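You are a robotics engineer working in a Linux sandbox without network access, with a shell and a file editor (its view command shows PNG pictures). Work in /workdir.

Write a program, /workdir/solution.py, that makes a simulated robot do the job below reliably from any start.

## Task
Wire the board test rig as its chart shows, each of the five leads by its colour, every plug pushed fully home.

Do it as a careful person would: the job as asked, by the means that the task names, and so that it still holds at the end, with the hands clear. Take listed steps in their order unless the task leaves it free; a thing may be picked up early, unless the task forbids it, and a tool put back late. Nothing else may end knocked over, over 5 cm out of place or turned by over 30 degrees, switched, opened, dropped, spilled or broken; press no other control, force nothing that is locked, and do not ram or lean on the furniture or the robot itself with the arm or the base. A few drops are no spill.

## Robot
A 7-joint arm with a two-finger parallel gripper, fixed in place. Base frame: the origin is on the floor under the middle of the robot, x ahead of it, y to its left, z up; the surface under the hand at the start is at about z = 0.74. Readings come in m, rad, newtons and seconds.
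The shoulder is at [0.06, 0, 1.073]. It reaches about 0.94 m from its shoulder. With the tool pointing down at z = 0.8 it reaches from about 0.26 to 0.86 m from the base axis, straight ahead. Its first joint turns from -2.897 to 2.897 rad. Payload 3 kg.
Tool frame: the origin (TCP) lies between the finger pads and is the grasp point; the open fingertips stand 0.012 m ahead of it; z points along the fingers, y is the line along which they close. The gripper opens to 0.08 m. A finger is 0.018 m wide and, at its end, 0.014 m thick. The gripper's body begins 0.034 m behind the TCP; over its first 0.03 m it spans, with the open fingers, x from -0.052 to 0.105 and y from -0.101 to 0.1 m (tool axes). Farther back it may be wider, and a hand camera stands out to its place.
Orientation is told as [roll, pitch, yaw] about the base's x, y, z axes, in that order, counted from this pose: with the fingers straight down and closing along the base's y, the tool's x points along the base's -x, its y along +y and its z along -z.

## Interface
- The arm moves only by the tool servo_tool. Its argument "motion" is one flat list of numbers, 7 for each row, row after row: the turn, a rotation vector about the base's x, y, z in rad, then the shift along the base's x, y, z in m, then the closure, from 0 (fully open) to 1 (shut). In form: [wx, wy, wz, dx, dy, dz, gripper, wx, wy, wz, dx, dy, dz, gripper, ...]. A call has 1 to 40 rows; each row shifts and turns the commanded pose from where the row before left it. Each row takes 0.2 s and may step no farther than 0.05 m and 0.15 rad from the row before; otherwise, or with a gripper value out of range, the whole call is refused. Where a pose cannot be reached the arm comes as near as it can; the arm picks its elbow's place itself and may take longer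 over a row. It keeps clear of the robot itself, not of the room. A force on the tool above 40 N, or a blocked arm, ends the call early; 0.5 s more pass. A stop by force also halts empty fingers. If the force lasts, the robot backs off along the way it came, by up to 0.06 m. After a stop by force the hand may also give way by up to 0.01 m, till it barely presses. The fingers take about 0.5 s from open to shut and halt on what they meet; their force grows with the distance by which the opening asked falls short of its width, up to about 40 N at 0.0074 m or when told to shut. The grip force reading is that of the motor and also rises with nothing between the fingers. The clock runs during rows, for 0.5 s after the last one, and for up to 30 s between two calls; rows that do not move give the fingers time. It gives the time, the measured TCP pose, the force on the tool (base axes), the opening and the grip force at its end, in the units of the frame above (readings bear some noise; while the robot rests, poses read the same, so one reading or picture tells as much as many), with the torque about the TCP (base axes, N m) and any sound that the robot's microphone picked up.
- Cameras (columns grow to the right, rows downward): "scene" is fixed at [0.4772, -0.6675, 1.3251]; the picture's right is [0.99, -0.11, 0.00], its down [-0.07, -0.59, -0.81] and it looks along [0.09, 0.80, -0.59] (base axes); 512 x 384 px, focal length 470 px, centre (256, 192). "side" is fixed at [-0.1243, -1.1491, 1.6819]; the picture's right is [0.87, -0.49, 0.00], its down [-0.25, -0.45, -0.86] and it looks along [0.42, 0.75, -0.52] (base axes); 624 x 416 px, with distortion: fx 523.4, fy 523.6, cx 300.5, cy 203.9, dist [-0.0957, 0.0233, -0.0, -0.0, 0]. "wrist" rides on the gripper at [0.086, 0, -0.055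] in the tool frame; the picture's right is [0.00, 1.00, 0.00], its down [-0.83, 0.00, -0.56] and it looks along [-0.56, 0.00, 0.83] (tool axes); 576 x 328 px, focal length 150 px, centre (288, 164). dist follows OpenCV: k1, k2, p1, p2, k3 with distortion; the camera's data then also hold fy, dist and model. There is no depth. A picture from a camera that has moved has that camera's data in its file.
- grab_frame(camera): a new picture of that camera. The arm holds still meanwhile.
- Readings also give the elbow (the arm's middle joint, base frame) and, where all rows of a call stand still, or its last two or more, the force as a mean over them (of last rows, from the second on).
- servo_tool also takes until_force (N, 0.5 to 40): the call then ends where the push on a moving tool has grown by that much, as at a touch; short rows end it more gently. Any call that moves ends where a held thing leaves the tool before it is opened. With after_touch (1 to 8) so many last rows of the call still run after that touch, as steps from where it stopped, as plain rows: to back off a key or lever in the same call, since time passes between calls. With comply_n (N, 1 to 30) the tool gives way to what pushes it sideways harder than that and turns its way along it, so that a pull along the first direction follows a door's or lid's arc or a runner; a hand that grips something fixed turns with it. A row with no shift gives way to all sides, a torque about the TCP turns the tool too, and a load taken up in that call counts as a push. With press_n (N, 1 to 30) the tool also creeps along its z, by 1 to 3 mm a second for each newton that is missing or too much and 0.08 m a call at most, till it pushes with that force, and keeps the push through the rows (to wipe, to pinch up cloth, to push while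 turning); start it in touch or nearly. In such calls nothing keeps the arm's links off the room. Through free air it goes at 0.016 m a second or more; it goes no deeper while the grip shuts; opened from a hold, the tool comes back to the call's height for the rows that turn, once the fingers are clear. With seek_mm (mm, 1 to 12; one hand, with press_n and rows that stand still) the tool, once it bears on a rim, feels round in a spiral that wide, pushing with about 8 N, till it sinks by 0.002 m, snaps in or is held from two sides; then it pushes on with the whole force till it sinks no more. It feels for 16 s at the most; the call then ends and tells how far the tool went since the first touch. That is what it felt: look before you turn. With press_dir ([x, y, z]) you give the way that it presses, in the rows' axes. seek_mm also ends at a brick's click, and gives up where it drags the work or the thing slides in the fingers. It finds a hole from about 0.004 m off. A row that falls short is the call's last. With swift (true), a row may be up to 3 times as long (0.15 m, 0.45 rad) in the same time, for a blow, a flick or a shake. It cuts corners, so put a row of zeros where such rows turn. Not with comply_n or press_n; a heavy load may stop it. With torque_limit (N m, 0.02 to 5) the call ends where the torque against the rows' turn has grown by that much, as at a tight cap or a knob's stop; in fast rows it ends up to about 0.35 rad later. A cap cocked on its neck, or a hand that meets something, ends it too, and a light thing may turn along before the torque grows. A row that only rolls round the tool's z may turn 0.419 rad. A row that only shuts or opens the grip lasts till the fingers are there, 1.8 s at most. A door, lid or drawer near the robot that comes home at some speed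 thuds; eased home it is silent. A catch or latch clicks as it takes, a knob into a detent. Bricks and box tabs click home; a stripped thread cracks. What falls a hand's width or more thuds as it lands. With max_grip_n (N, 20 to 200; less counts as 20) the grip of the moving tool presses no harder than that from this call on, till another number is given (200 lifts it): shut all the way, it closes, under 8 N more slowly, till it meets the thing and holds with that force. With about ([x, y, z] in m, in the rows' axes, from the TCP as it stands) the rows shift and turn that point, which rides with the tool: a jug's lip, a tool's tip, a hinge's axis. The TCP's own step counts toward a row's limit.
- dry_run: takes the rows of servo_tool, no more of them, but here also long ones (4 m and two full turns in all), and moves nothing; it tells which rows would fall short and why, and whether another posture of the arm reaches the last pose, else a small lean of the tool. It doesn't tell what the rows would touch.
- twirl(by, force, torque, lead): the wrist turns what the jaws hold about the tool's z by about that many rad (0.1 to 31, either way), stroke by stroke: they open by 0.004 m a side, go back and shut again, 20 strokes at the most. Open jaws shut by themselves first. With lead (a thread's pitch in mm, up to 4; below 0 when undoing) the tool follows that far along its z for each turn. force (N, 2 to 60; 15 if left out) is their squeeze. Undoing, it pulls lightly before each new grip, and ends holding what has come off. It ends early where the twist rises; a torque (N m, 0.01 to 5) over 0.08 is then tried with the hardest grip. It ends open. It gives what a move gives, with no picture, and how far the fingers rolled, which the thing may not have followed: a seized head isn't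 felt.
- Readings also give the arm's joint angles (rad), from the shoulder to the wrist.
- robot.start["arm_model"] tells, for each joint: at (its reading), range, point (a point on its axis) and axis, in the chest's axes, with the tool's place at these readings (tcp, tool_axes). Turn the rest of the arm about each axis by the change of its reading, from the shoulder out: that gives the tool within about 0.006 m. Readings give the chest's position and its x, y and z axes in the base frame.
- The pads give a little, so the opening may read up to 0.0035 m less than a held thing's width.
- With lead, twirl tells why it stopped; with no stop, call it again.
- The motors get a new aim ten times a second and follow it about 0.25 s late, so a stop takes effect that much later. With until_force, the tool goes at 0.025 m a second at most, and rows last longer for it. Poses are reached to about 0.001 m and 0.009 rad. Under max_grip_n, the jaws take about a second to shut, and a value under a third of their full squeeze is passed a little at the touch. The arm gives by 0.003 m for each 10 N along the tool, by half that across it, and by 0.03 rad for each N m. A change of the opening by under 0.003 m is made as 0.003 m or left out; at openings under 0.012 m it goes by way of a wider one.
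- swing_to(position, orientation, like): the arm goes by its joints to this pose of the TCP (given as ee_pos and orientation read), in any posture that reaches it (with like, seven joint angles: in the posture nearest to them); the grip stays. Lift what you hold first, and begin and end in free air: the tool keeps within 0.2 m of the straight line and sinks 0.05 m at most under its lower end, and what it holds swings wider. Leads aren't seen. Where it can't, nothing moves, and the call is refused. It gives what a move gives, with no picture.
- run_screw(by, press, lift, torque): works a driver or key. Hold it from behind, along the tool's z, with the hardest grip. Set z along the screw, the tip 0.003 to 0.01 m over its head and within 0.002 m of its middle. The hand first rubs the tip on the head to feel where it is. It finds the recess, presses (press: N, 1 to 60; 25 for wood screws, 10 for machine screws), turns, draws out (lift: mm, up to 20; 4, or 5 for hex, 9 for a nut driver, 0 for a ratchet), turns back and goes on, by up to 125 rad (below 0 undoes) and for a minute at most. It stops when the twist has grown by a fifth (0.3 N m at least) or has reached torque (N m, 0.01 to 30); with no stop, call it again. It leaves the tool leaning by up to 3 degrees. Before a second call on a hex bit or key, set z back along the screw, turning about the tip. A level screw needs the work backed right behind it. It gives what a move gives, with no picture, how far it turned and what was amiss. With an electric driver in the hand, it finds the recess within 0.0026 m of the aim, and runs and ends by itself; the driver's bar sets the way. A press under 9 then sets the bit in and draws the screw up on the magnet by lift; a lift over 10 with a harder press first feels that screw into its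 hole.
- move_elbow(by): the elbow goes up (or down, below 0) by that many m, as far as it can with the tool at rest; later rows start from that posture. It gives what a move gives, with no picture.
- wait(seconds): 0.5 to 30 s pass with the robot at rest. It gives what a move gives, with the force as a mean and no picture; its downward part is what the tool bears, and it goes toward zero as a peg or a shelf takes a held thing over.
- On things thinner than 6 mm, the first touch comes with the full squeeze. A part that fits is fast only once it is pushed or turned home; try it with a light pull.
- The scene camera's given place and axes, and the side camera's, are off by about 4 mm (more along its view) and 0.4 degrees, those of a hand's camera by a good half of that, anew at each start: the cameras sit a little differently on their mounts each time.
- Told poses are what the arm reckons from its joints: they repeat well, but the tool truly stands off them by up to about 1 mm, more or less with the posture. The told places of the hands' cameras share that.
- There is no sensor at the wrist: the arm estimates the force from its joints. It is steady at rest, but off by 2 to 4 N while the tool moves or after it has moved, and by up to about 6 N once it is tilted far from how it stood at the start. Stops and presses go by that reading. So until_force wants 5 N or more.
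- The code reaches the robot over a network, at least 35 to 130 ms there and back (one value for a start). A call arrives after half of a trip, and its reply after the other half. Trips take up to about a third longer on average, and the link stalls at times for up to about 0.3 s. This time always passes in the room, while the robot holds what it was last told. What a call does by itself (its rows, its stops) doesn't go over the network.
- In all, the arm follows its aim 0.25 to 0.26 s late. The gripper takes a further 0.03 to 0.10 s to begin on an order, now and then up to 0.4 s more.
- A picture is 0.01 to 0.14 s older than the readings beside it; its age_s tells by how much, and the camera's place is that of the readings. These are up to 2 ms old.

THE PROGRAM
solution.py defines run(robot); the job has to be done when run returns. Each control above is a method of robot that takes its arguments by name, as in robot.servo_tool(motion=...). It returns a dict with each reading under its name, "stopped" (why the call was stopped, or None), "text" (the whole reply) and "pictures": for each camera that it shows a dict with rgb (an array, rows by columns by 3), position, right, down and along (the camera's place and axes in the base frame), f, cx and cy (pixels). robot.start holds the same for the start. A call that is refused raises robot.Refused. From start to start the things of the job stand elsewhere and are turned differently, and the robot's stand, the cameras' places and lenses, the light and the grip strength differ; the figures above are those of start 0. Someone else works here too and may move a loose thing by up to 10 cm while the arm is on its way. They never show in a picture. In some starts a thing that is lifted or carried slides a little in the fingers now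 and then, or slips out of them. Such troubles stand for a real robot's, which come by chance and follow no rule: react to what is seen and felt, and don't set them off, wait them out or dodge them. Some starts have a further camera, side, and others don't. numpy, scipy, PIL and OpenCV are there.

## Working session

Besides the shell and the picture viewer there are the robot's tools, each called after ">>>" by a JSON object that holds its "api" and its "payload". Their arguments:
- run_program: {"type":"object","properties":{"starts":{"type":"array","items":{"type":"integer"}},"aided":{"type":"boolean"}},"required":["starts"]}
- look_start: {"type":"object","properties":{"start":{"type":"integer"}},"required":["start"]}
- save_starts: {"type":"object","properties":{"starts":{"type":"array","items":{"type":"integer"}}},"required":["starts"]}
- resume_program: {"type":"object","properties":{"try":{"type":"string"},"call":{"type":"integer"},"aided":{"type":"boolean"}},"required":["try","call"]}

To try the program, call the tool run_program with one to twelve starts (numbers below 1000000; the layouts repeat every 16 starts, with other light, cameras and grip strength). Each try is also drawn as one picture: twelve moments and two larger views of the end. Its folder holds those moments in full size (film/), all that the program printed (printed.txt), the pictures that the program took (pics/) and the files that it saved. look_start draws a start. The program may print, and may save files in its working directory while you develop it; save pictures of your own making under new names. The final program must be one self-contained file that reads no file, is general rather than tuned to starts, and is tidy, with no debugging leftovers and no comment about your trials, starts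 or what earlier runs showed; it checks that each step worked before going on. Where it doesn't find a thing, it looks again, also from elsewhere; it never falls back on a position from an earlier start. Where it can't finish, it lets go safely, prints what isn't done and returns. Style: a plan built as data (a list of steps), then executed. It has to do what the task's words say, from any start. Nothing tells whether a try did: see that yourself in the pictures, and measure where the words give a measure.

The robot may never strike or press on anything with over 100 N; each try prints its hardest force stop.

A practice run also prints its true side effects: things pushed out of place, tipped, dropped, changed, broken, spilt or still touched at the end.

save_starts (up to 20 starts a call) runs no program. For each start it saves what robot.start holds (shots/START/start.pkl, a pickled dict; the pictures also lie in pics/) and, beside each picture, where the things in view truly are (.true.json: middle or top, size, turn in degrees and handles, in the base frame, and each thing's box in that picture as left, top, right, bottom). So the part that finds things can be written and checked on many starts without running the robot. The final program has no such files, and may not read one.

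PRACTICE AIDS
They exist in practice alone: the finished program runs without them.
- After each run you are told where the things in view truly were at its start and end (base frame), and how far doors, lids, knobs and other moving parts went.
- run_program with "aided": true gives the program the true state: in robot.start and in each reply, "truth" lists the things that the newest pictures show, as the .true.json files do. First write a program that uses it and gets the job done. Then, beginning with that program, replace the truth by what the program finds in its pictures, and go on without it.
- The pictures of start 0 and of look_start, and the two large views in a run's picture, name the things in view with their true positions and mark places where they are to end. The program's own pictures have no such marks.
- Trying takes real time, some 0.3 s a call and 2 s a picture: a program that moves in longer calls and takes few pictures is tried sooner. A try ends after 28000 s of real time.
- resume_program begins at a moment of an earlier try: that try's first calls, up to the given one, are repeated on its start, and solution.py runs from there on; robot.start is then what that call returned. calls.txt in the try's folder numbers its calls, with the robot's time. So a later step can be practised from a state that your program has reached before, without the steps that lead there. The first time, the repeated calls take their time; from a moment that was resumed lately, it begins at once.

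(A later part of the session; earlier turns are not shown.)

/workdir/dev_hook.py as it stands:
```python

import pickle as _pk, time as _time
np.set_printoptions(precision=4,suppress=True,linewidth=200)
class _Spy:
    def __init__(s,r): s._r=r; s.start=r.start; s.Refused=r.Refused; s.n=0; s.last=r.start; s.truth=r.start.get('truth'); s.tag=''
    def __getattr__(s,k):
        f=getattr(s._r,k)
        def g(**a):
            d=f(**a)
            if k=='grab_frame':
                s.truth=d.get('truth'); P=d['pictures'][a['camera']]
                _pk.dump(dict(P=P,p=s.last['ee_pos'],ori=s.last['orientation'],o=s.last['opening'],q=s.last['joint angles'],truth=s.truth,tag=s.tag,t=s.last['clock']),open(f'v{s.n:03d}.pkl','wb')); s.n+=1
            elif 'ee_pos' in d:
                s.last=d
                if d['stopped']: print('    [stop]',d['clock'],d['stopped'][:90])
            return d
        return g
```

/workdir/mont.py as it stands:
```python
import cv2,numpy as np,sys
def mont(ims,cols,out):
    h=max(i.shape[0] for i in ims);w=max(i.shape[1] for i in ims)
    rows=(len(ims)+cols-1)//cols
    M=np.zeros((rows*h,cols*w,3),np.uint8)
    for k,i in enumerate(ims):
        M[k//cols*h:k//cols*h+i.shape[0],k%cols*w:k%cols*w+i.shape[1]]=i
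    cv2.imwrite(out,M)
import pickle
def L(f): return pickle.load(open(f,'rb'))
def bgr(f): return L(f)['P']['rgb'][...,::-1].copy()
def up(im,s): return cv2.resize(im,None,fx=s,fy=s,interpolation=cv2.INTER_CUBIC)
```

>>> {"api": "run_program", "payload": {"starts": [0,1,2,3,4,5,6,7], "aided": true}}

```text
start 0: the program crashed; ended at 0 s after 1 calls; force stops 0; side effects: none; picture: runs/007_start0/film.png
truly, at the start (base frame, m): red test lead middle [0.512, 0.359, 0.743]; red banana plug middle [0.489, 0.262, 0.746], turned 179.0 degrees; red banana plug middle [0.531, 0.261, 0.746], turned 179.0 degrees; yellow test lead middle [0.467, 0.023, 0.743]; yellow banana plug middle [0.458, 0.128, 0.746], turned -7.0 degrees; yellow banana plug middle [0.5, 0.123, 0.746], turned -7.0 degrees; black test lead middle [0.59, 0.277, 0.742]; black banana plug middle [0.601, 0.125, 0.746], turned -168.0 degrees; black banana plug middle [0.642, 0.134, 0.746], turned -168.0 degrees; white usb lead middle [0.462, -0.226, 0.742]; white wide usb plug middle [0.474, -0.129, 0.744], turned -20.0 degrees; white small usb plug middle [0.514, -0.144, 0.744], turned -20.0 degrees; blue usb lead middle [0.569, -0.185, 0.742]; blue wide usb plug middle [0.583, -0.085, 0.744], turned -20.0 degrees; blue small usb plug middle [0.622, -0.099, 0.744], turned -20.0 degrees
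truly, at the end (base frame, m): red test lead middle [0.512, 0.359, 0.743]; red banana plug middle [0.489, 0.262, 0.746], turned 179.0 degrees; red banana plug middle [0.531, 0.261, 0.746], turned 179.0 degrees; yellow test lead middle [0.467, 0.023, 0.743]; yellow banana plug middle [0.458, 0.128, 0.746], turned -7.0 degrees; yellow banana plug middle [0.5, 0.123, 0.746], turned -7.0 degrees; black test lead middle [0.59, 0.277, 0.742]; black banana plug middle [0.601, 0.125, 0.746], turned -168.0 degrees; black banana plug middle [0.642, 0.134, 0.746], turned -168.0 degrees; white usb lead middle [0.462, -0.226, 0.742]; white wide usb plug middle [0.474, -0.129, 0.744], turned -20.0 degrees; white small usb plug middle [0.514, -0.144, 0.744], turned -20.0 degrees; blue usb lead middle [0.569, -0.185, 0.742]; blue wide usb plug middle [0.583, -0.085, 0.744], turned -20.0 degrees; blue small usb plug middle [0.622, -0.099, 0.744], turned -20.0 degrees
Traceback (most recent call last):
  File "solution.py", line 423, in run
    arm.move(Pose(heading(az)*0.6+UP*1.08,az,rad(-15)))
    ~~~~~~~~^^^^^^^^^^^^^^^^^^^^^^^^^^^^^^^^^^^^^^^^^^^
  File "solution.py", line 386, in move
    self.read(self.robot.servo_tool(motion=motion, **options))
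              ~~~~~~~~~~~~~~~~~~~~~^^^^^^^^^^^^^^^^^^^^^^^^^^
  File "solution.py", line 411, in g
    d=f(**a)
Refused: -0.0012499999999999734 is not a number from 0 to 1

start 1: the program ran to its end; ended at 65 s after 68 calls; force stops 0; side effects: none; picture: runs/007_start1/film.png
truly, at the start (base frame, m): red test lead middle [0.329, 0.381, 0.743]; red banana plug middle [0.338, 0.281, 0.746], turned -162.0 degrees; red banana plug middle [0.378, 0.294, 0.746], turned -162.0 degrees; yellow test lead middle [0.503, 0.206, 0.743]; yellow banana plug middle [0.461, 0.302, 0.746], turned 12.0 degrees; yellow banana plug middle [0.502, 0.311, 0.746], turned 12.0 degrees; black test lead middle [0.377, 0.493, 0.742]; black banana plug middle [0.503, 0.408, 0.746], turned -116.0 degrees; black banana plug middle [0.521, 0.446, 0.746], turned -116.0 degrees; white usb lead middle [0.676, 0.055, 0.742]; white wide usb plug middle [0.631, 0.141, 0.744], turned 15.0 degrees; white small usb plug middle [0.672, 0.152, 0.744], turned 15.0 degrees; blue usb lead middle [0.747, 0.151, 0.742]; blue wide usb plug middle [0.675, 0.222, 0.744], turned 34.0 degrees; blue small usb plug middle [0.71, 0.245, 0.744], turned 33.0 degrees
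truly, at the end (base frame, m): red test lead middle [0.329, 0.381, 0.743]; red banana plug middle [0.338, 0.281, 0.746], turned -162.0 degrees; red banana plug middle [0.378, 0.294, 0.746], turned -162.0 degrees; yellow test lead middle [0.503, 0.206, 0.743]; yellow banana plug middle [0.461, 0.302, 0.746], turned 12.0 degrees; yellow banana plug middle [0.502, 0.311, 0.746], turned 12.0 degrees; black test lead middle [0.377, 0.493, 0.742]; black banana plug middle [0.503, 0.408, 0.746], turned -116.0 degrees; black banana plug middle [0.521, 0.446, 0.746], turned -116.0 degrees; white usb lead middle [0.676, 0.055, 0.742]; white wide usb plug middle [0.631, 0.141, 0.744], turned 15.0 degrees; white small usb plug middle [0.672, 0.152, 0.744], turned 15.0 degrees; blue usb lead middle [0.747, 0.151, 0.742]; blue wide usb plug middle [0.675, 0.222, 0.744], turned 34.0 degrees; blue small usb plug middle [0.71, 0.245, 0.744], turned 33.0 degrees
16]
board 20 [-0.     -0.0009  0.0005] [ 0.396  0.904  0.283  1.501 -0.143  0.522 -0.454]
board -25 [ 0.0012 -0.0096  0.0007] [ 0.688  1.326  0.072  0.48  -0.024  1.48   0.29 ]
board 0 [-0.0004 -0.0109  0.0005] [ 0.721  1.34   0.049  0.456 -0.068  1.497 -0.112]
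meter -25 [0.0743 0.0014 0.0007] [ 0.744  1.52  -0.012  0.124  0.007  1.655 -0.03 ]
meter 0 [0.0748 0.0021 0.0002] [ 0.771  1.532 -0.031  0.106 -0.035  1.646 -0.447]
supply 15 [0.1816 0.0257 0.0056] [ 0.864  1.414 -0.019  0.379 -0.04   1.264 -0.489]
supply -15 [0.2045 0.0011 0.0101] [ 0.885  1.332 -0.045  0.518 -0.019  1.215 -0.283]
{'supply': 0, 'meter': 7, 'board': 0, 'tester': 0, 'hub': 7} [ 0.0007  0.0018 -0.0059  0.001  -0.0004  0.001 ]
{'supply': 0, 'meter': 9, 'board': 0, 'tester': 0, 'hub': 7} [ 0.0009  0.0019 -0.0059  0.001   0.0005  0.0011]
RIG [0.513  0.4996 0.7388] 45.0 [('supply', [23.1, 148.8, 0.0], 0.1), ('board', [66.9, -99.2, 0.0], -0.9), ('tester', [-5.9, -360.9, 0.0], 7.1), ('hub', [19.2, -445.5, 0.1], 0.1)]

start 2: the program ran to its end; ended at 74 s after 68 calls; force stops 0; side effects: none; picture: runs/007_start2/film.png
truly, at the start (base frame, m): red test lead middle [0.308, 0.487, 0.743]; red banana plug middle [0.339, 0.392, 0.746], turned -150.0 degrees; red banana plug middle [0.375, 0.413, 0.746], turned -150.0 degrees; yellow test lead middle [0.505, 0.451, 0.743]; yellow banana plug middle [0.428, 0.523, 0.746], turned 35.0 degrees; yellow banana plug middle [0.463, 0.548, 0.746], turned 35.0 degrees; black test lead middle [0.453, 0.531, 0.744]; black banana plug middle [0.509, 0.387, 0.746], turned -136.0 degrees; black banana plug middle [0.54, 0.416, 0.746], turned -137.0 degrees; white usb lead middle [0.737, 0.201, 0.742]; white wide usb plug middle [0.64, 0.207, 0.744], turned 74.0 degrees; white small usb plug middle [0.652, 0.248, 0.744], turned 74.0 degrees; blue usb lead middle [0.713, 0.344, 0.742]; blue wide usb plug middle [0.617, 0.357, 0.744], turned 80.0 degrees; blue small usb plug middle [0.624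, 0.398, 0.744], turned 80.0 degrees
truly, at the end (base frame, m): red test lead middle [0.308, 0.487, 0.743]; red banana plug middle [0.339, 0.392, 0.746], turned -150.0 degrees; red banana plug middle [0.375, 0.413, 0.746], turned -150.0 degrees; yellow test lead middle [0.505, 0.451, 0.743]; yellow banana plug middle [0.428, 0.523, 0.746], turned 35.0 degrees; yellow banana plug middle [0.463, 0.548, 0.746], turned 35.0 degrees; black test lead middle [0.453, 0.531, 0.744]; black banana plug middle [0.509, 0.387, 0.746], turned -136.0 degrees; black banana plug middle [0.54, 0.416, 0.746], turned -137.0 degrees; white usb lead middle [0.737, 0.201, 0.742]; white wide usb plug middle [0.64, 0.207, 0.744], turned 74.0 degrees; white small usb plug middle [0.652, 0.248, 0.744], turned 74.0 degrees; blue usb lead middle [0.713, 0.344, 0.742]; blue wide usb plug middle [0.617, 0.357, 0.744], turned 80.0 degrees; blue small usb plug middle [0.624, 0.398, 0.744], turned 80.0 degrees
-0.0002 -0.0006  0.0002] [ 0.564  0.874  0.063  1.506  0.176  0.529 -0.679]
board -25 [ 0.0017 -0.0074  0.0001] [ 0.726  1.347 -0.129  0.445  0.168  1.513  0.234]
board 0 [ 0.     -0.0089  0.0003] [ 0.74   1.347 -0.089  0.442  0.065  1.517 -0.159]
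meter -25 [ 0.0012 -0.0077  0.0006] [ 0.85   1.103 -0.009  0.888  0.077  1.302  0.394]
meter 0 [ 0.0018 -0.0076  0.0001] [ 0.857  1.143  0.028  0.815 -0.024  1.347  0.017]
supply 15 [ 0.0011 -0.0075  0.0003] [ 0.997  0.801  0.061  1.658 -0.175  0.279  0.065]
supply -15 [ 0.0015 -0.0074  0.0005] [ 1.381  0.874 -0.3    1.532 -0.089  0.445  0.698]
{'supply': 6, 'meter': 7, 'board': 8, 'tester': 4, 'hub': 4} [ 0.0021 -0.0005 -0.0014  0.0017 -0.0051  0.0027]
{'supply': 6, 'meter': 8, 'board': 8, 'tester': 4, 'hub': 4} [ 0.0021 -0.0005 -0.0014  0.0013 -0.0053  0.0027]
RIG [0.5135 0.5702 0.74  ] 45.0 [('supply', [28.6, 150.0, -0.3], 0.1), ('board', [9.1, -160.4, 0.1], -0.7), ('tester', [18.8, -325.3, -0.4], 0.1), ('hub', [18.7, -445.4, 0.0], 0.1)]

start 3: the program ran to its end; ended at 68 s after 68 calls; force stops 1, the hardest at 40 N; side effects: none; picture: runs/007_start3/film.png
truly, at the start (base frame, m): red test lead middle [0.453, 0.173, 0.743]; red banana plug middle [0.419, 0.078, 0.746], turned 173.0 degrees; red banana plug middle [0.461, 0.073, 0.746], turned 173.0 degrees; yellow test lead middle [0.474, -0.093, 0.743]; yellow banana plug middle [0.402, -0.016, 0.746], turned 31.0 degrees; yellow banana plug middle [0.438, 0.006, 0.746], turned 31.0 degrees; black test lead middle [0.576, 0.05, 0.742]; black banana plug middle [0.582, -0.102, 0.746], turned -170.0 degrees; black banana plug middle [0.624, -0.095, 0.746], turned -170.0 degrees; white usb lead middle [0.498, -0.309, 0.742]; white wide usb plug middle [0.485, -0.213, 0.744], turned -5.0 degrees; white small usb plug middle [0.527, -0.217, 0.744], turned -5.0 degrees; blue usb lead middle [0.599, -0.329, 0.742]; blue wide usb plug middle [0.589, -0.228, 0.744], turned -6.0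 degrees; blue small usb plug middle [0.63, -0.233, 0.744], turned -6.0 degrees
truly, at the end (base frame, m): red test lead middle [0.453, 0.173, 0.743]; red banana plug middle [0.419, 0.078, 0.746], turned 173.0 degrees; red banana plug middle [0.461, 0.073, 0.746], turned 173.0 degrees; yellow test lead middle [0.474, -0.093, 0.743]; yellow banana plug middle [0.402, -0.016, 0.746], turned 31.0 degrees; yellow banana plug middle [0.438, 0.006, 0.746], turned 31.0 degrees; black test lead middle [0.576, 0.05, 0.742]; black banana plug middle [0.582, -0.102, 0.746], turned -170.0 degrees; black banana plug middle [0.624, -0.095, 0.746], turned -170.0 degrees; white usb lead middle [0.498, -0.309, 0.742]; white wide usb plug middle [0.485, -0.213, 0.744], turned -5.0 degrees; white small usb plug middle [0.527, -0.217, 0.744], turned -5.0 degrees; blue usb lead middle [0.599, -0.329, 0.742]; blue wide usb plug middle [0.589, -0.228, 0.744], turned -6.0 degrees; blue small usb plug middle [0.63, -0.233, 0.744], turned -6.0 degrees
[ 0.127  0.635 -0.279  1.763  0.255  0.986  0.08 ]
board 0 [ 0.     -0.0013 -0.0003] [ 0.115  0.634 -0.23   1.756  0.126  0.979 -0.236]
meter -25 [-0.0003 -0.0015  0.0003] [ 0.265  0.696 -0.208  1.642  0.283  1.016  0.353]
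meter 0 [-0.     -0.0014  0.0005] [ 0.272  0.716 -0.187  1.599  0.168  1.054  0.021]
supply 15 [-0.001  -0.0007 -0.0003] [ 0.454  0.572 -0.096  2.08   0.089  0.134  0.042]
    [stop] 47.6 stopped in row 5: the force on the tool passed its limit at 40 N (the readings are from af
supply -15 [ 0.0045 -0.0295  0.0001] [ 0.766  0.635 -0.384  2.018  0.127  0.222  0.463]
{'supply': 6, 'meter': 7, 'board': 0, 'tester': 5, 'hub': 4} [-0.0004  0.0001 -0.0024  0.0001 -0.002  -0.0032]
{'supply': 6, 'meter': 8, 'board': 0, 'tester': 5, 'hub': 4} [-0.0004  0.0002 -0.0025  0.0002 -0.0017 -0.0026]
RIG [0.6658 0.0903 0.739 ] -0.1 [('supply', [28.9, 150.0, -0.1], -0.1), ('board', [-28.7, -183.0, -0.1], 4.1), ('tester', [19.5, -324.9, -0.4], -0.0), ('hub', [19.4, -445.1, 0.1], -0.0)]

start 4: the program ran to its end; ended at 73 s after 68 calls; force stops 0; side effects: none; picture: runs/007_start4/film.png
truly, at the start (base frame, m): red test lead middle [0.222, 0.414, 0.743]; red banana plug middle [0.311, 0.369, 0.746], turned -104.0 degrees; red banana plug middle [0.322, 0.41, 0.746], turned -104.0 degrees; yellow test lead middle [0.504, 0.329, 0.743]; yellow banana plug middle [0.442, 0.376, 0.746], turned 29.0 degrees; yellow banana plug middle [0.479, 0.397, 0.746], turned 29.0 degrees; black test lead middle [0.289, 0.549, 0.742]; black banana plug middle [0.39, 0.435, 0.746], turned -130.0 degrees; black banana plug middle [0.417, 0.467, 0.746], turned -130.0 degrees; white usb lead middle [0.691, 0.204, 0.742]; white wide usb plug middle [0.596, 0.221, 0.744], turned 67.0 degrees; white small usb plug middle [0.612, 0.26, 0.744], turned 67.0 degrees; blue usb lead middle [0.611, 0.227, 0.744]; blue wide usb plug middle [0.542, 0.299, 0.744], turned 31.0 degrees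; blue small usb plug middle [0.579, 0.32, 0.744], turned 31.0 degrees
truly, at the end (base frame, m): red test lead middle [0.222, 0.414, 0.743]; red banana plug middle [0.311, 0.369, 0.746], turned -104.0 degrees; red banana plug middle [0.322, 0.41, 0.746], turned -104.0 degrees; yellow test lead middle [0.504, 0.329, 0.743]; yellow banana plug middle [0.442, 0.376, 0.746], turned 29.0 degrees; yellow banana plug middle [0.479, 0.397, 0.746], turned 29.0 degrees; black test lead middle [0.289, 0.549, 0.742]; black banana plug middle [0.39, 0.435, 0.746], turned -130.0 degrees; black banana plug middle [0.417, 0.467, 0.746], turned -130.0 degrees; white usb lead middle [0.691, 0.204, 0.742]; white wide usb plug middle [0.596, 0.221, 0.744], turned 67.0 degrees; white small usb plug middle [0.612, 0.26, 0.744], turned 67.0 degrees; blue usb lead middle [0.611, 0.227, 0.744]; blue wide usb plug middle [0.542, 0.299, 0.744], turned 31.0 degrees; blue small usb plug middle [0.579, 0.32, 0.744], turned 31.0 degrees
0.0001 -0.0009  0.0009] [ 0.866  0.867 -0.106  1.524  0.358  0.522 -0.63 ]
board -25 [ 0.0009 -0.0097  0.001 ] [ 0.902  1.332 -0.236  0.482  0.284  1.485  0.325]
board 0 [ 0.0025 -0.0148  0.0014] [ 0.902  1.346 -0.22   0.452  0.25   1.503  0.176]
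meter -25 [ 0.0019 -0.0144  0.001 ] [ 1.114  0.864 -0.279  1.367  0.361  1.075  0.557]
meter 0 [ 0.0025 -0.0148  0.001 ] [ 1.107  0.89  -0.251  1.306  0.274  1.124  0.192]
supply 15 [ 0.0012 -0.0152  0.0009] [ 1.286  0.723 -0.129  1.827  0.269  0.176  0.08 ]
supply -15 [ 0.0021 -0.0206  0.0013] [ 1.719  0.857 -0.548  1.716  0.305  0.354  0.778]
{'supply': 6, 'meter': 8, 'board': 0, 'tester': 0, 'hub': 7} [-0.001  -0.0017 -0.0001  0.0019 -0.0011  0.0031]
{'supply': 6, 'meter': 9, 'board': 0, 'tester': 0, 'hub': 7} [-0.0011 -0.0018 -0.      0.0019 -0.0014  0.0032]
RIG [0.443  0.5697 0.7398] 44.8 [('supply', [28.4, 150.1, -0.3], 0.1), ('board', [68.6, -98.0, -0.1], 1.2), ('tester', [-3.6, -358.6, -0.1], 6.2), ('hub', [19.9, -445.2, -0.1], 0.0)]

start 5: the program ran to its end; ended at 69 s after 68 calls; force stops 0; side effects: none; picture: runs/007_start5/film.png
truly, at the start (base frame, m): red test lead middle [0.297, 0.467, 0.743]; red banana plug middle [0.347, 0.381, 0.746], turned -138.0 degrees; red banana plug middle [0.378, 0.409, 0.746], turned -138.0 degrees; yellow test lead middle [0.479, 0.269, 0.743]; yellow banana plug middle [0.387, 0.32, 0.746], turned 50.0 degrees; yellow banana plug middle [0.414, 0.352, 0.746], turned 50.0 degrees; black test lead middle [0.358, 0.536, 0.742]; black banana plug middle [0.497, 0.475, 0.746], turned -106.0 degrees; black banana plug middle [0.509, 0.516, 0.746], turned -106.0 degrees; white usb lead middle [0.67, 0.134, 0.742]; white wide usb plug middle [0.604, 0.205, 0.744], turned 30.0 degrees; white small usb plug middle [0.64, 0.226, 0.744], turned 30.0 degrees; blue usb lead middle [0.649, 0.374, 0.742]; blue wide usb plug middle [0.565, 0.431, 0.744], turned 44.0 degrees; blue small usb plug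 middle [0.596, 0.46, 0.744], turned 44.0 degrees
truly, at the end (base frame, m): red test lead middle [0.297, 0.467, 0.743]; red banana plug middle [0.347, 0.381, 0.746], turned -138.0 degrees; red banana plug middle [0.378, 0.409, 0.746], turned -138.0 degrees; yellow test lead middle [0.479, 0.269, 0.743]; yellow banana plug middle [0.387, 0.32, 0.746], turned 50.0 degrees; yellow banana plug middle [0.414, 0.352, 0.746], turned 50.0 degrees; black test lead middle [0.358, 0.536, 0.742]; black banana plug middle [0.497, 0.475, 0.746], turned -106.0 degrees; black banana plug middle [0.509, 0.516, 0.746], turned -106.0 degrees; white usb lead middle [0.67, 0.134, 0.742]; white wide usb plug middle [0.604, 0.205, 0.744], turned 30.0 degrees; white small usb plug middle [0.64, 0.226, 0.744], turned 30.0 degrees; blue usb lead middle [0.649, 0.374, 0.742]; blue wide usb plug middle [0.565, 0.431, 0.744], turned 44.0 degrees; blue small usb plug middle [0.596, 0.46, 0.744], turned 44.0 degrees
     -0.0008  0.0005] [ 0.506  1.061  0.375  1.234 -0.332  0.651 -0.251]
board -25 [ 0.0109 -0.0326 -0.0001] [ 0.754  1.354  0.239  0.478 -0.246  1.29   0.11 ]
board 0 [ 0.0092 -0.0345 -0.0005] [ 0.785  1.377  0.162  0.428 -0.155  1.311 -0.337]
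meter -25 [ 0.0108 -0.033  -0.0002] [ 0.812  0.892  0.122  1.321 -0.122  0.904  0.222]
meter 0 [ 0.0112 -0.0326  0.0002] [ 0.761  0.913  0.206  1.293 -0.192  0.929 -0.173]
supply 15 [ 0.01   -0.033   0.0003] [ 1.042  0.805  0.003  1.756 -0.463 -0.026  0.07 ]
supply -15 [ 0.0106 -0.0331  0.0003] [ 1.569  0.899 -0.475  1.641 -0.241  0.222  0.653]
{'supply': 5, 'meter': 7, 'board': 0, 'tester': 4, 'hub': 4} [-0.0015  0.0008 -0.0005  0.0022  0.0006  0.0012]
{'supply': 5, 'meter': 7, 'board': 0, 'tester': 4, 'hub': 4} [-0.0015  0.0007 -0.0004  0.0021  0.0007  0.0012]
RIG [0.4788 0.6049 0.7385] 44.9 [('supply', [29.5, 150.0, -0.0], -0.2), ('board', [65.4, -96.3, -0.1], 1.1), ('tester', [18.5, -325.1, -0.2], -0.0), ('hub', [18.8, -445.1, -0.2], 0.0)]

start 6: the program ran to its end; ended at 75 s after 68 calls; force stops 1, the hardest at 40 N; side effects: none; picture: runs/007_start6/film.png
truly, at the start (base frame, m): red test lead middle [0.288, 0.566, 0.743]; red banana plug middle [0.32, 0.472, 0.746], turned -150.0 degrees; red banana plug middle [0.356, 0.493, 0.746], turned -150.0 degrees; yellow test lead middle [0.448, 0.185, 0.743]; yellow banana plug middle [0.382, 0.266, 0.746], turned 28.0 degrees; yellow banana plug middle [0.419, 0.286, 0.746], turned 27.0 degrees; black test lead middle [0.391, 0.584, 0.742]; black banana plug middle [0.459, 0.449, 0.746], turned -145.0 degrees; black banana plug middle [0.494, 0.473, 0.746], turned -145.0 degrees; white usb lead middle [0.664, 0.171, 0.744]; white wide usb plug middle [0.57, 0.195, 0.744], turned 64.0 degrees; white small usb plug middle [0.59, 0.232, 0.744], turned 63.0 degrees; blue usb lead middle [0.681, 0.235, 0.743]; blue wide usb plug middle [0.619, 0.317, 0.744], turned 27.0 degrees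; blue small usb plug middle [0.656, 0.331, 0.744], turned 24.0 degrees
truly, at the end (base frame, m): red test lead middle [0.288, 0.566, 0.743]; red banana plug middle [0.32, 0.472, 0.746], turned -150.0 degrees; red banana plug middle [0.356, 0.493, 0.746], turned -150.0 degrees; yellow test lead middle [0.448, 0.185, 0.743]; yellow banana plug middle [0.382, 0.266, 0.746], turned 28.0 degrees; yellow banana plug middle [0.419, 0.286, 0.746], turned 27.0 degrees; black test lead middle [0.391, 0.584, 0.742]; black banana plug middle [0.459, 0.449, 0.746], turned -145.0 degrees; black banana plug middle [0.494, 0.473, 0.746], turned -145.0 degrees; white usb lead middle [0.664, 0.171, 0.744]; white wide usb plug middle [0.57, 0.195, 0.744], turned 64.0 degrees; white small usb plug middle [0.59, 0.232, 0.744], turned 63.0 degrees; blue usb lead middle [0.681, 0.235, 0.743]; blue wide usb plug middle [0.619, 0.317, 0.744], turned 27.0 degrees; blue small usb plug middle [0.656, 0.331, 0.744], turned 24.0 degrees
008 0.0007] [ 0.913  0.853 -0.332  1.388  0.328  1.162  0.106]
board 0 [0.0003 0.0009 0.0007] [ 0.927  0.857 -0.311  1.374  0.225  1.161 -0.241]
meter -25 [0.0005 0.0003 0.0002] [ 1.04   0.937 -0.286  1.223  0.353  1.213  0.333]
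meter 0 [0.0004 0.001  0.0001] [ 1.031  0.965 -0.237  1.157  0.222  1.257 -0.007]
    [stop] 50.7 stopped in row 6: the force on the tool passed its limit at 40 N (the readings are from af
supply 15 [-0.0002 -0.0022  0.0009] [ 1.26   0.709 -0.171  1.815  0.26   0.288 -0.131]
supply -15 [-0.0014 -0.0027  0.0014] [ 1.613  0.82  -0.492  1.719  0.276  0.407  0.536]
{'supply': 6, 'meter': 9, 'board': 0, 'tester': 5, 'hub': 4} [ 0.0026  0.0003 -0.0028 -0.0017 -0.0008 -0.0053]
{'supply': 6, 'meter': 9, 'board': 0, 'tester': 5, 'hub': 4} [ 0.0026  0.0003 -0.0028 -0.0016 -0.0008 -0.0054]
RIG [0.4786 0.5349 0.7395] 44.8 [('supply', [28.4, 150.4, -0.0], 0.0), ('board', [-28.6, -179.6, -0.1], 2.2), ('tester', [19.5, -325.1, -0.2], 0.1), ('hub', [19.7, -445.2, 0.0], 0.1)]

start 7: the program crashed; ended at 0 s after 1 calls; force stops 0; side effects: none; picture: runs/007_start7/film.png
truly, at the start (base frame, m): red test lead middle [0.388, 0.145, 0.743]; red banana plug middle [0.417, 0.049, 0.746], turned -151.0 degrees; red banana plug middle [0.454, 0.069, 0.746], turned -151.0 degrees; yellow test lead middle [0.52, -0.029, 0.743]; yellow banana plug middle [0.519, 0.076, 0.746], turned -11.0 degrees; yellow banana plug middle [0.56, 0.068, 0.746], turned -11.0 degrees; black test lead middle [0.597, 0.131, 0.742]; black banana plug middle [0.576, -0.019, 0.746], turned -180.0 degrees; black banana plug middle [0.618, -0.019, 0.746], turned -180.0 degrees; white usb lead middle [0.492, -0.29, 0.742]; white wide usb plug middle [0.514, -0.196, 0.744], turned -26.0 degrees; white small usb plug middle [0.552, -0.214, 0.744], turned -26.0 degrees; blue usb lead middle [0.597, -0.27, 0.742]; blue wide usb plug middle [0.603, -0.169, 0.744], turned -15.0 degrees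; blue small usb plug middle [0.643, -0.18, 0.744], turned -15.0 degrees
truly, at the end (base frame, m): red test lead middle [0.388, 0.145, 0.743]; red banana plug middle [0.417, 0.049, 0.746], turned -151.0 degrees; red banana plug middle [0.454, 0.069, 0.746], turned -151.0 degrees; yellow test lead middle [0.52, -0.029, 0.743]; yellow banana plug middle [0.519, 0.076, 0.746], turned -11.0 degrees; yellow banana plug middle [0.56, 0.068, 0.746], turned -11.0 degrees; black test lead middle [0.597, 0.131, 0.742]; black banana plug middle [0.576, -0.019, 0.746], turned -180.0 degrees; black banana plug middle [0.618, -0.019, 0.746], turned -180.0 degrees; white usb lead middle [0.492, -0.29, 0.742]; white wide usb plug middle [0.514, -0.196, 0.744], turned -26.0 degrees; white small usb plug middle [0.552, -0.214, 0.744], turned -26.0 degrees; blue usb lead middle [0.597, -0.27, 0.742]; blue wide usb plug middle [0.603, -0.169, 0.744], turned -15.0 degrees; blue small usb plug middle [0.643, -0.18, 0.744], turned -15.0 degrees
Traceback (most recent call last):
  File "solution.py", line 423, in run
    arm.move(Pose(heading(az)*0.6+UP*1.08,az,rad(-15)))
    ~~~~~~~~^^^^^^^^^^^^^^^^^^^^^^^^^^^^^^^^^^^^^^^^^^^
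  File "solution.py", line 386, in move
    self.read(self.robot.servo_tool(motion=motion, **options))
              ~~~~~~~~~~~~~~~~~~~~~^^^^^^^^^^^^^^^^^^^^^^^^^^
  File "solution.py", line 411, in g
    d=f(**a)
Refused: -0.0012499999999999734 is not a number from 0 to 1
```

```bash
cd /workdir
grep -h "^meter \|^supply 0\|^board 0\.\|^hub 0\|^tester 0" runs/007_start[2,4]/printed.txt | head -12 | cut -c1-100; python3 -c "
from mont import *
import glob
fs=[sorted(glob.glob(f'runs/007_start{s}/v*.pkl')) for s in (2,4,6)]
mont([bgr(f[k])[:270,60:516] for f in fs for k in (-6,-4,-3,-1)],4,'v/a.png')
"
```

```text
meter 0.6240224242210388 Placement(foot=array([0.5151, 0.5626, 0.74  ]), yaw=np.float64(0.7863323129
supply 0.36 [0.4287 0.694  0.74  ] 45.05352282957882
meter 0.7 [0.5136 0.5673 0.74  ] 45.05352282957882
board 0.27 [0.6372 0.4628 0.74  ] 45.05352282957882
tester 0.72 [0.7588 0.3512 0.74  ] 45.05352282957882
hub 0.74 [0.8431 0.2651 0.74  ] 45.05352282957882
meter -25 [ 0.0012 -0.0077  0.0006] [ 0.85   1.103 -0.009  0.888  0.077  1.302  0.394]
meter 0 [ 0.0018 -0.0076  0.0001] [ 0.857  1.143  0.028  0.815 -0.024  1.347  0.017]
meter 0.5770494937896729 Placement(foot=array([0.4468, 0.5682, 0.74  ]), yaw=np.float64(0.7863323129
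supply 0.42 [0.3578 0.6987 0.74  ] 45.05352282957882
meter 0.67 [0.442  0.5697 0.74  ] 45.05352282957882
board 0.17 [0.5607 0.5486 0.74  ] 46.05352282957882
```

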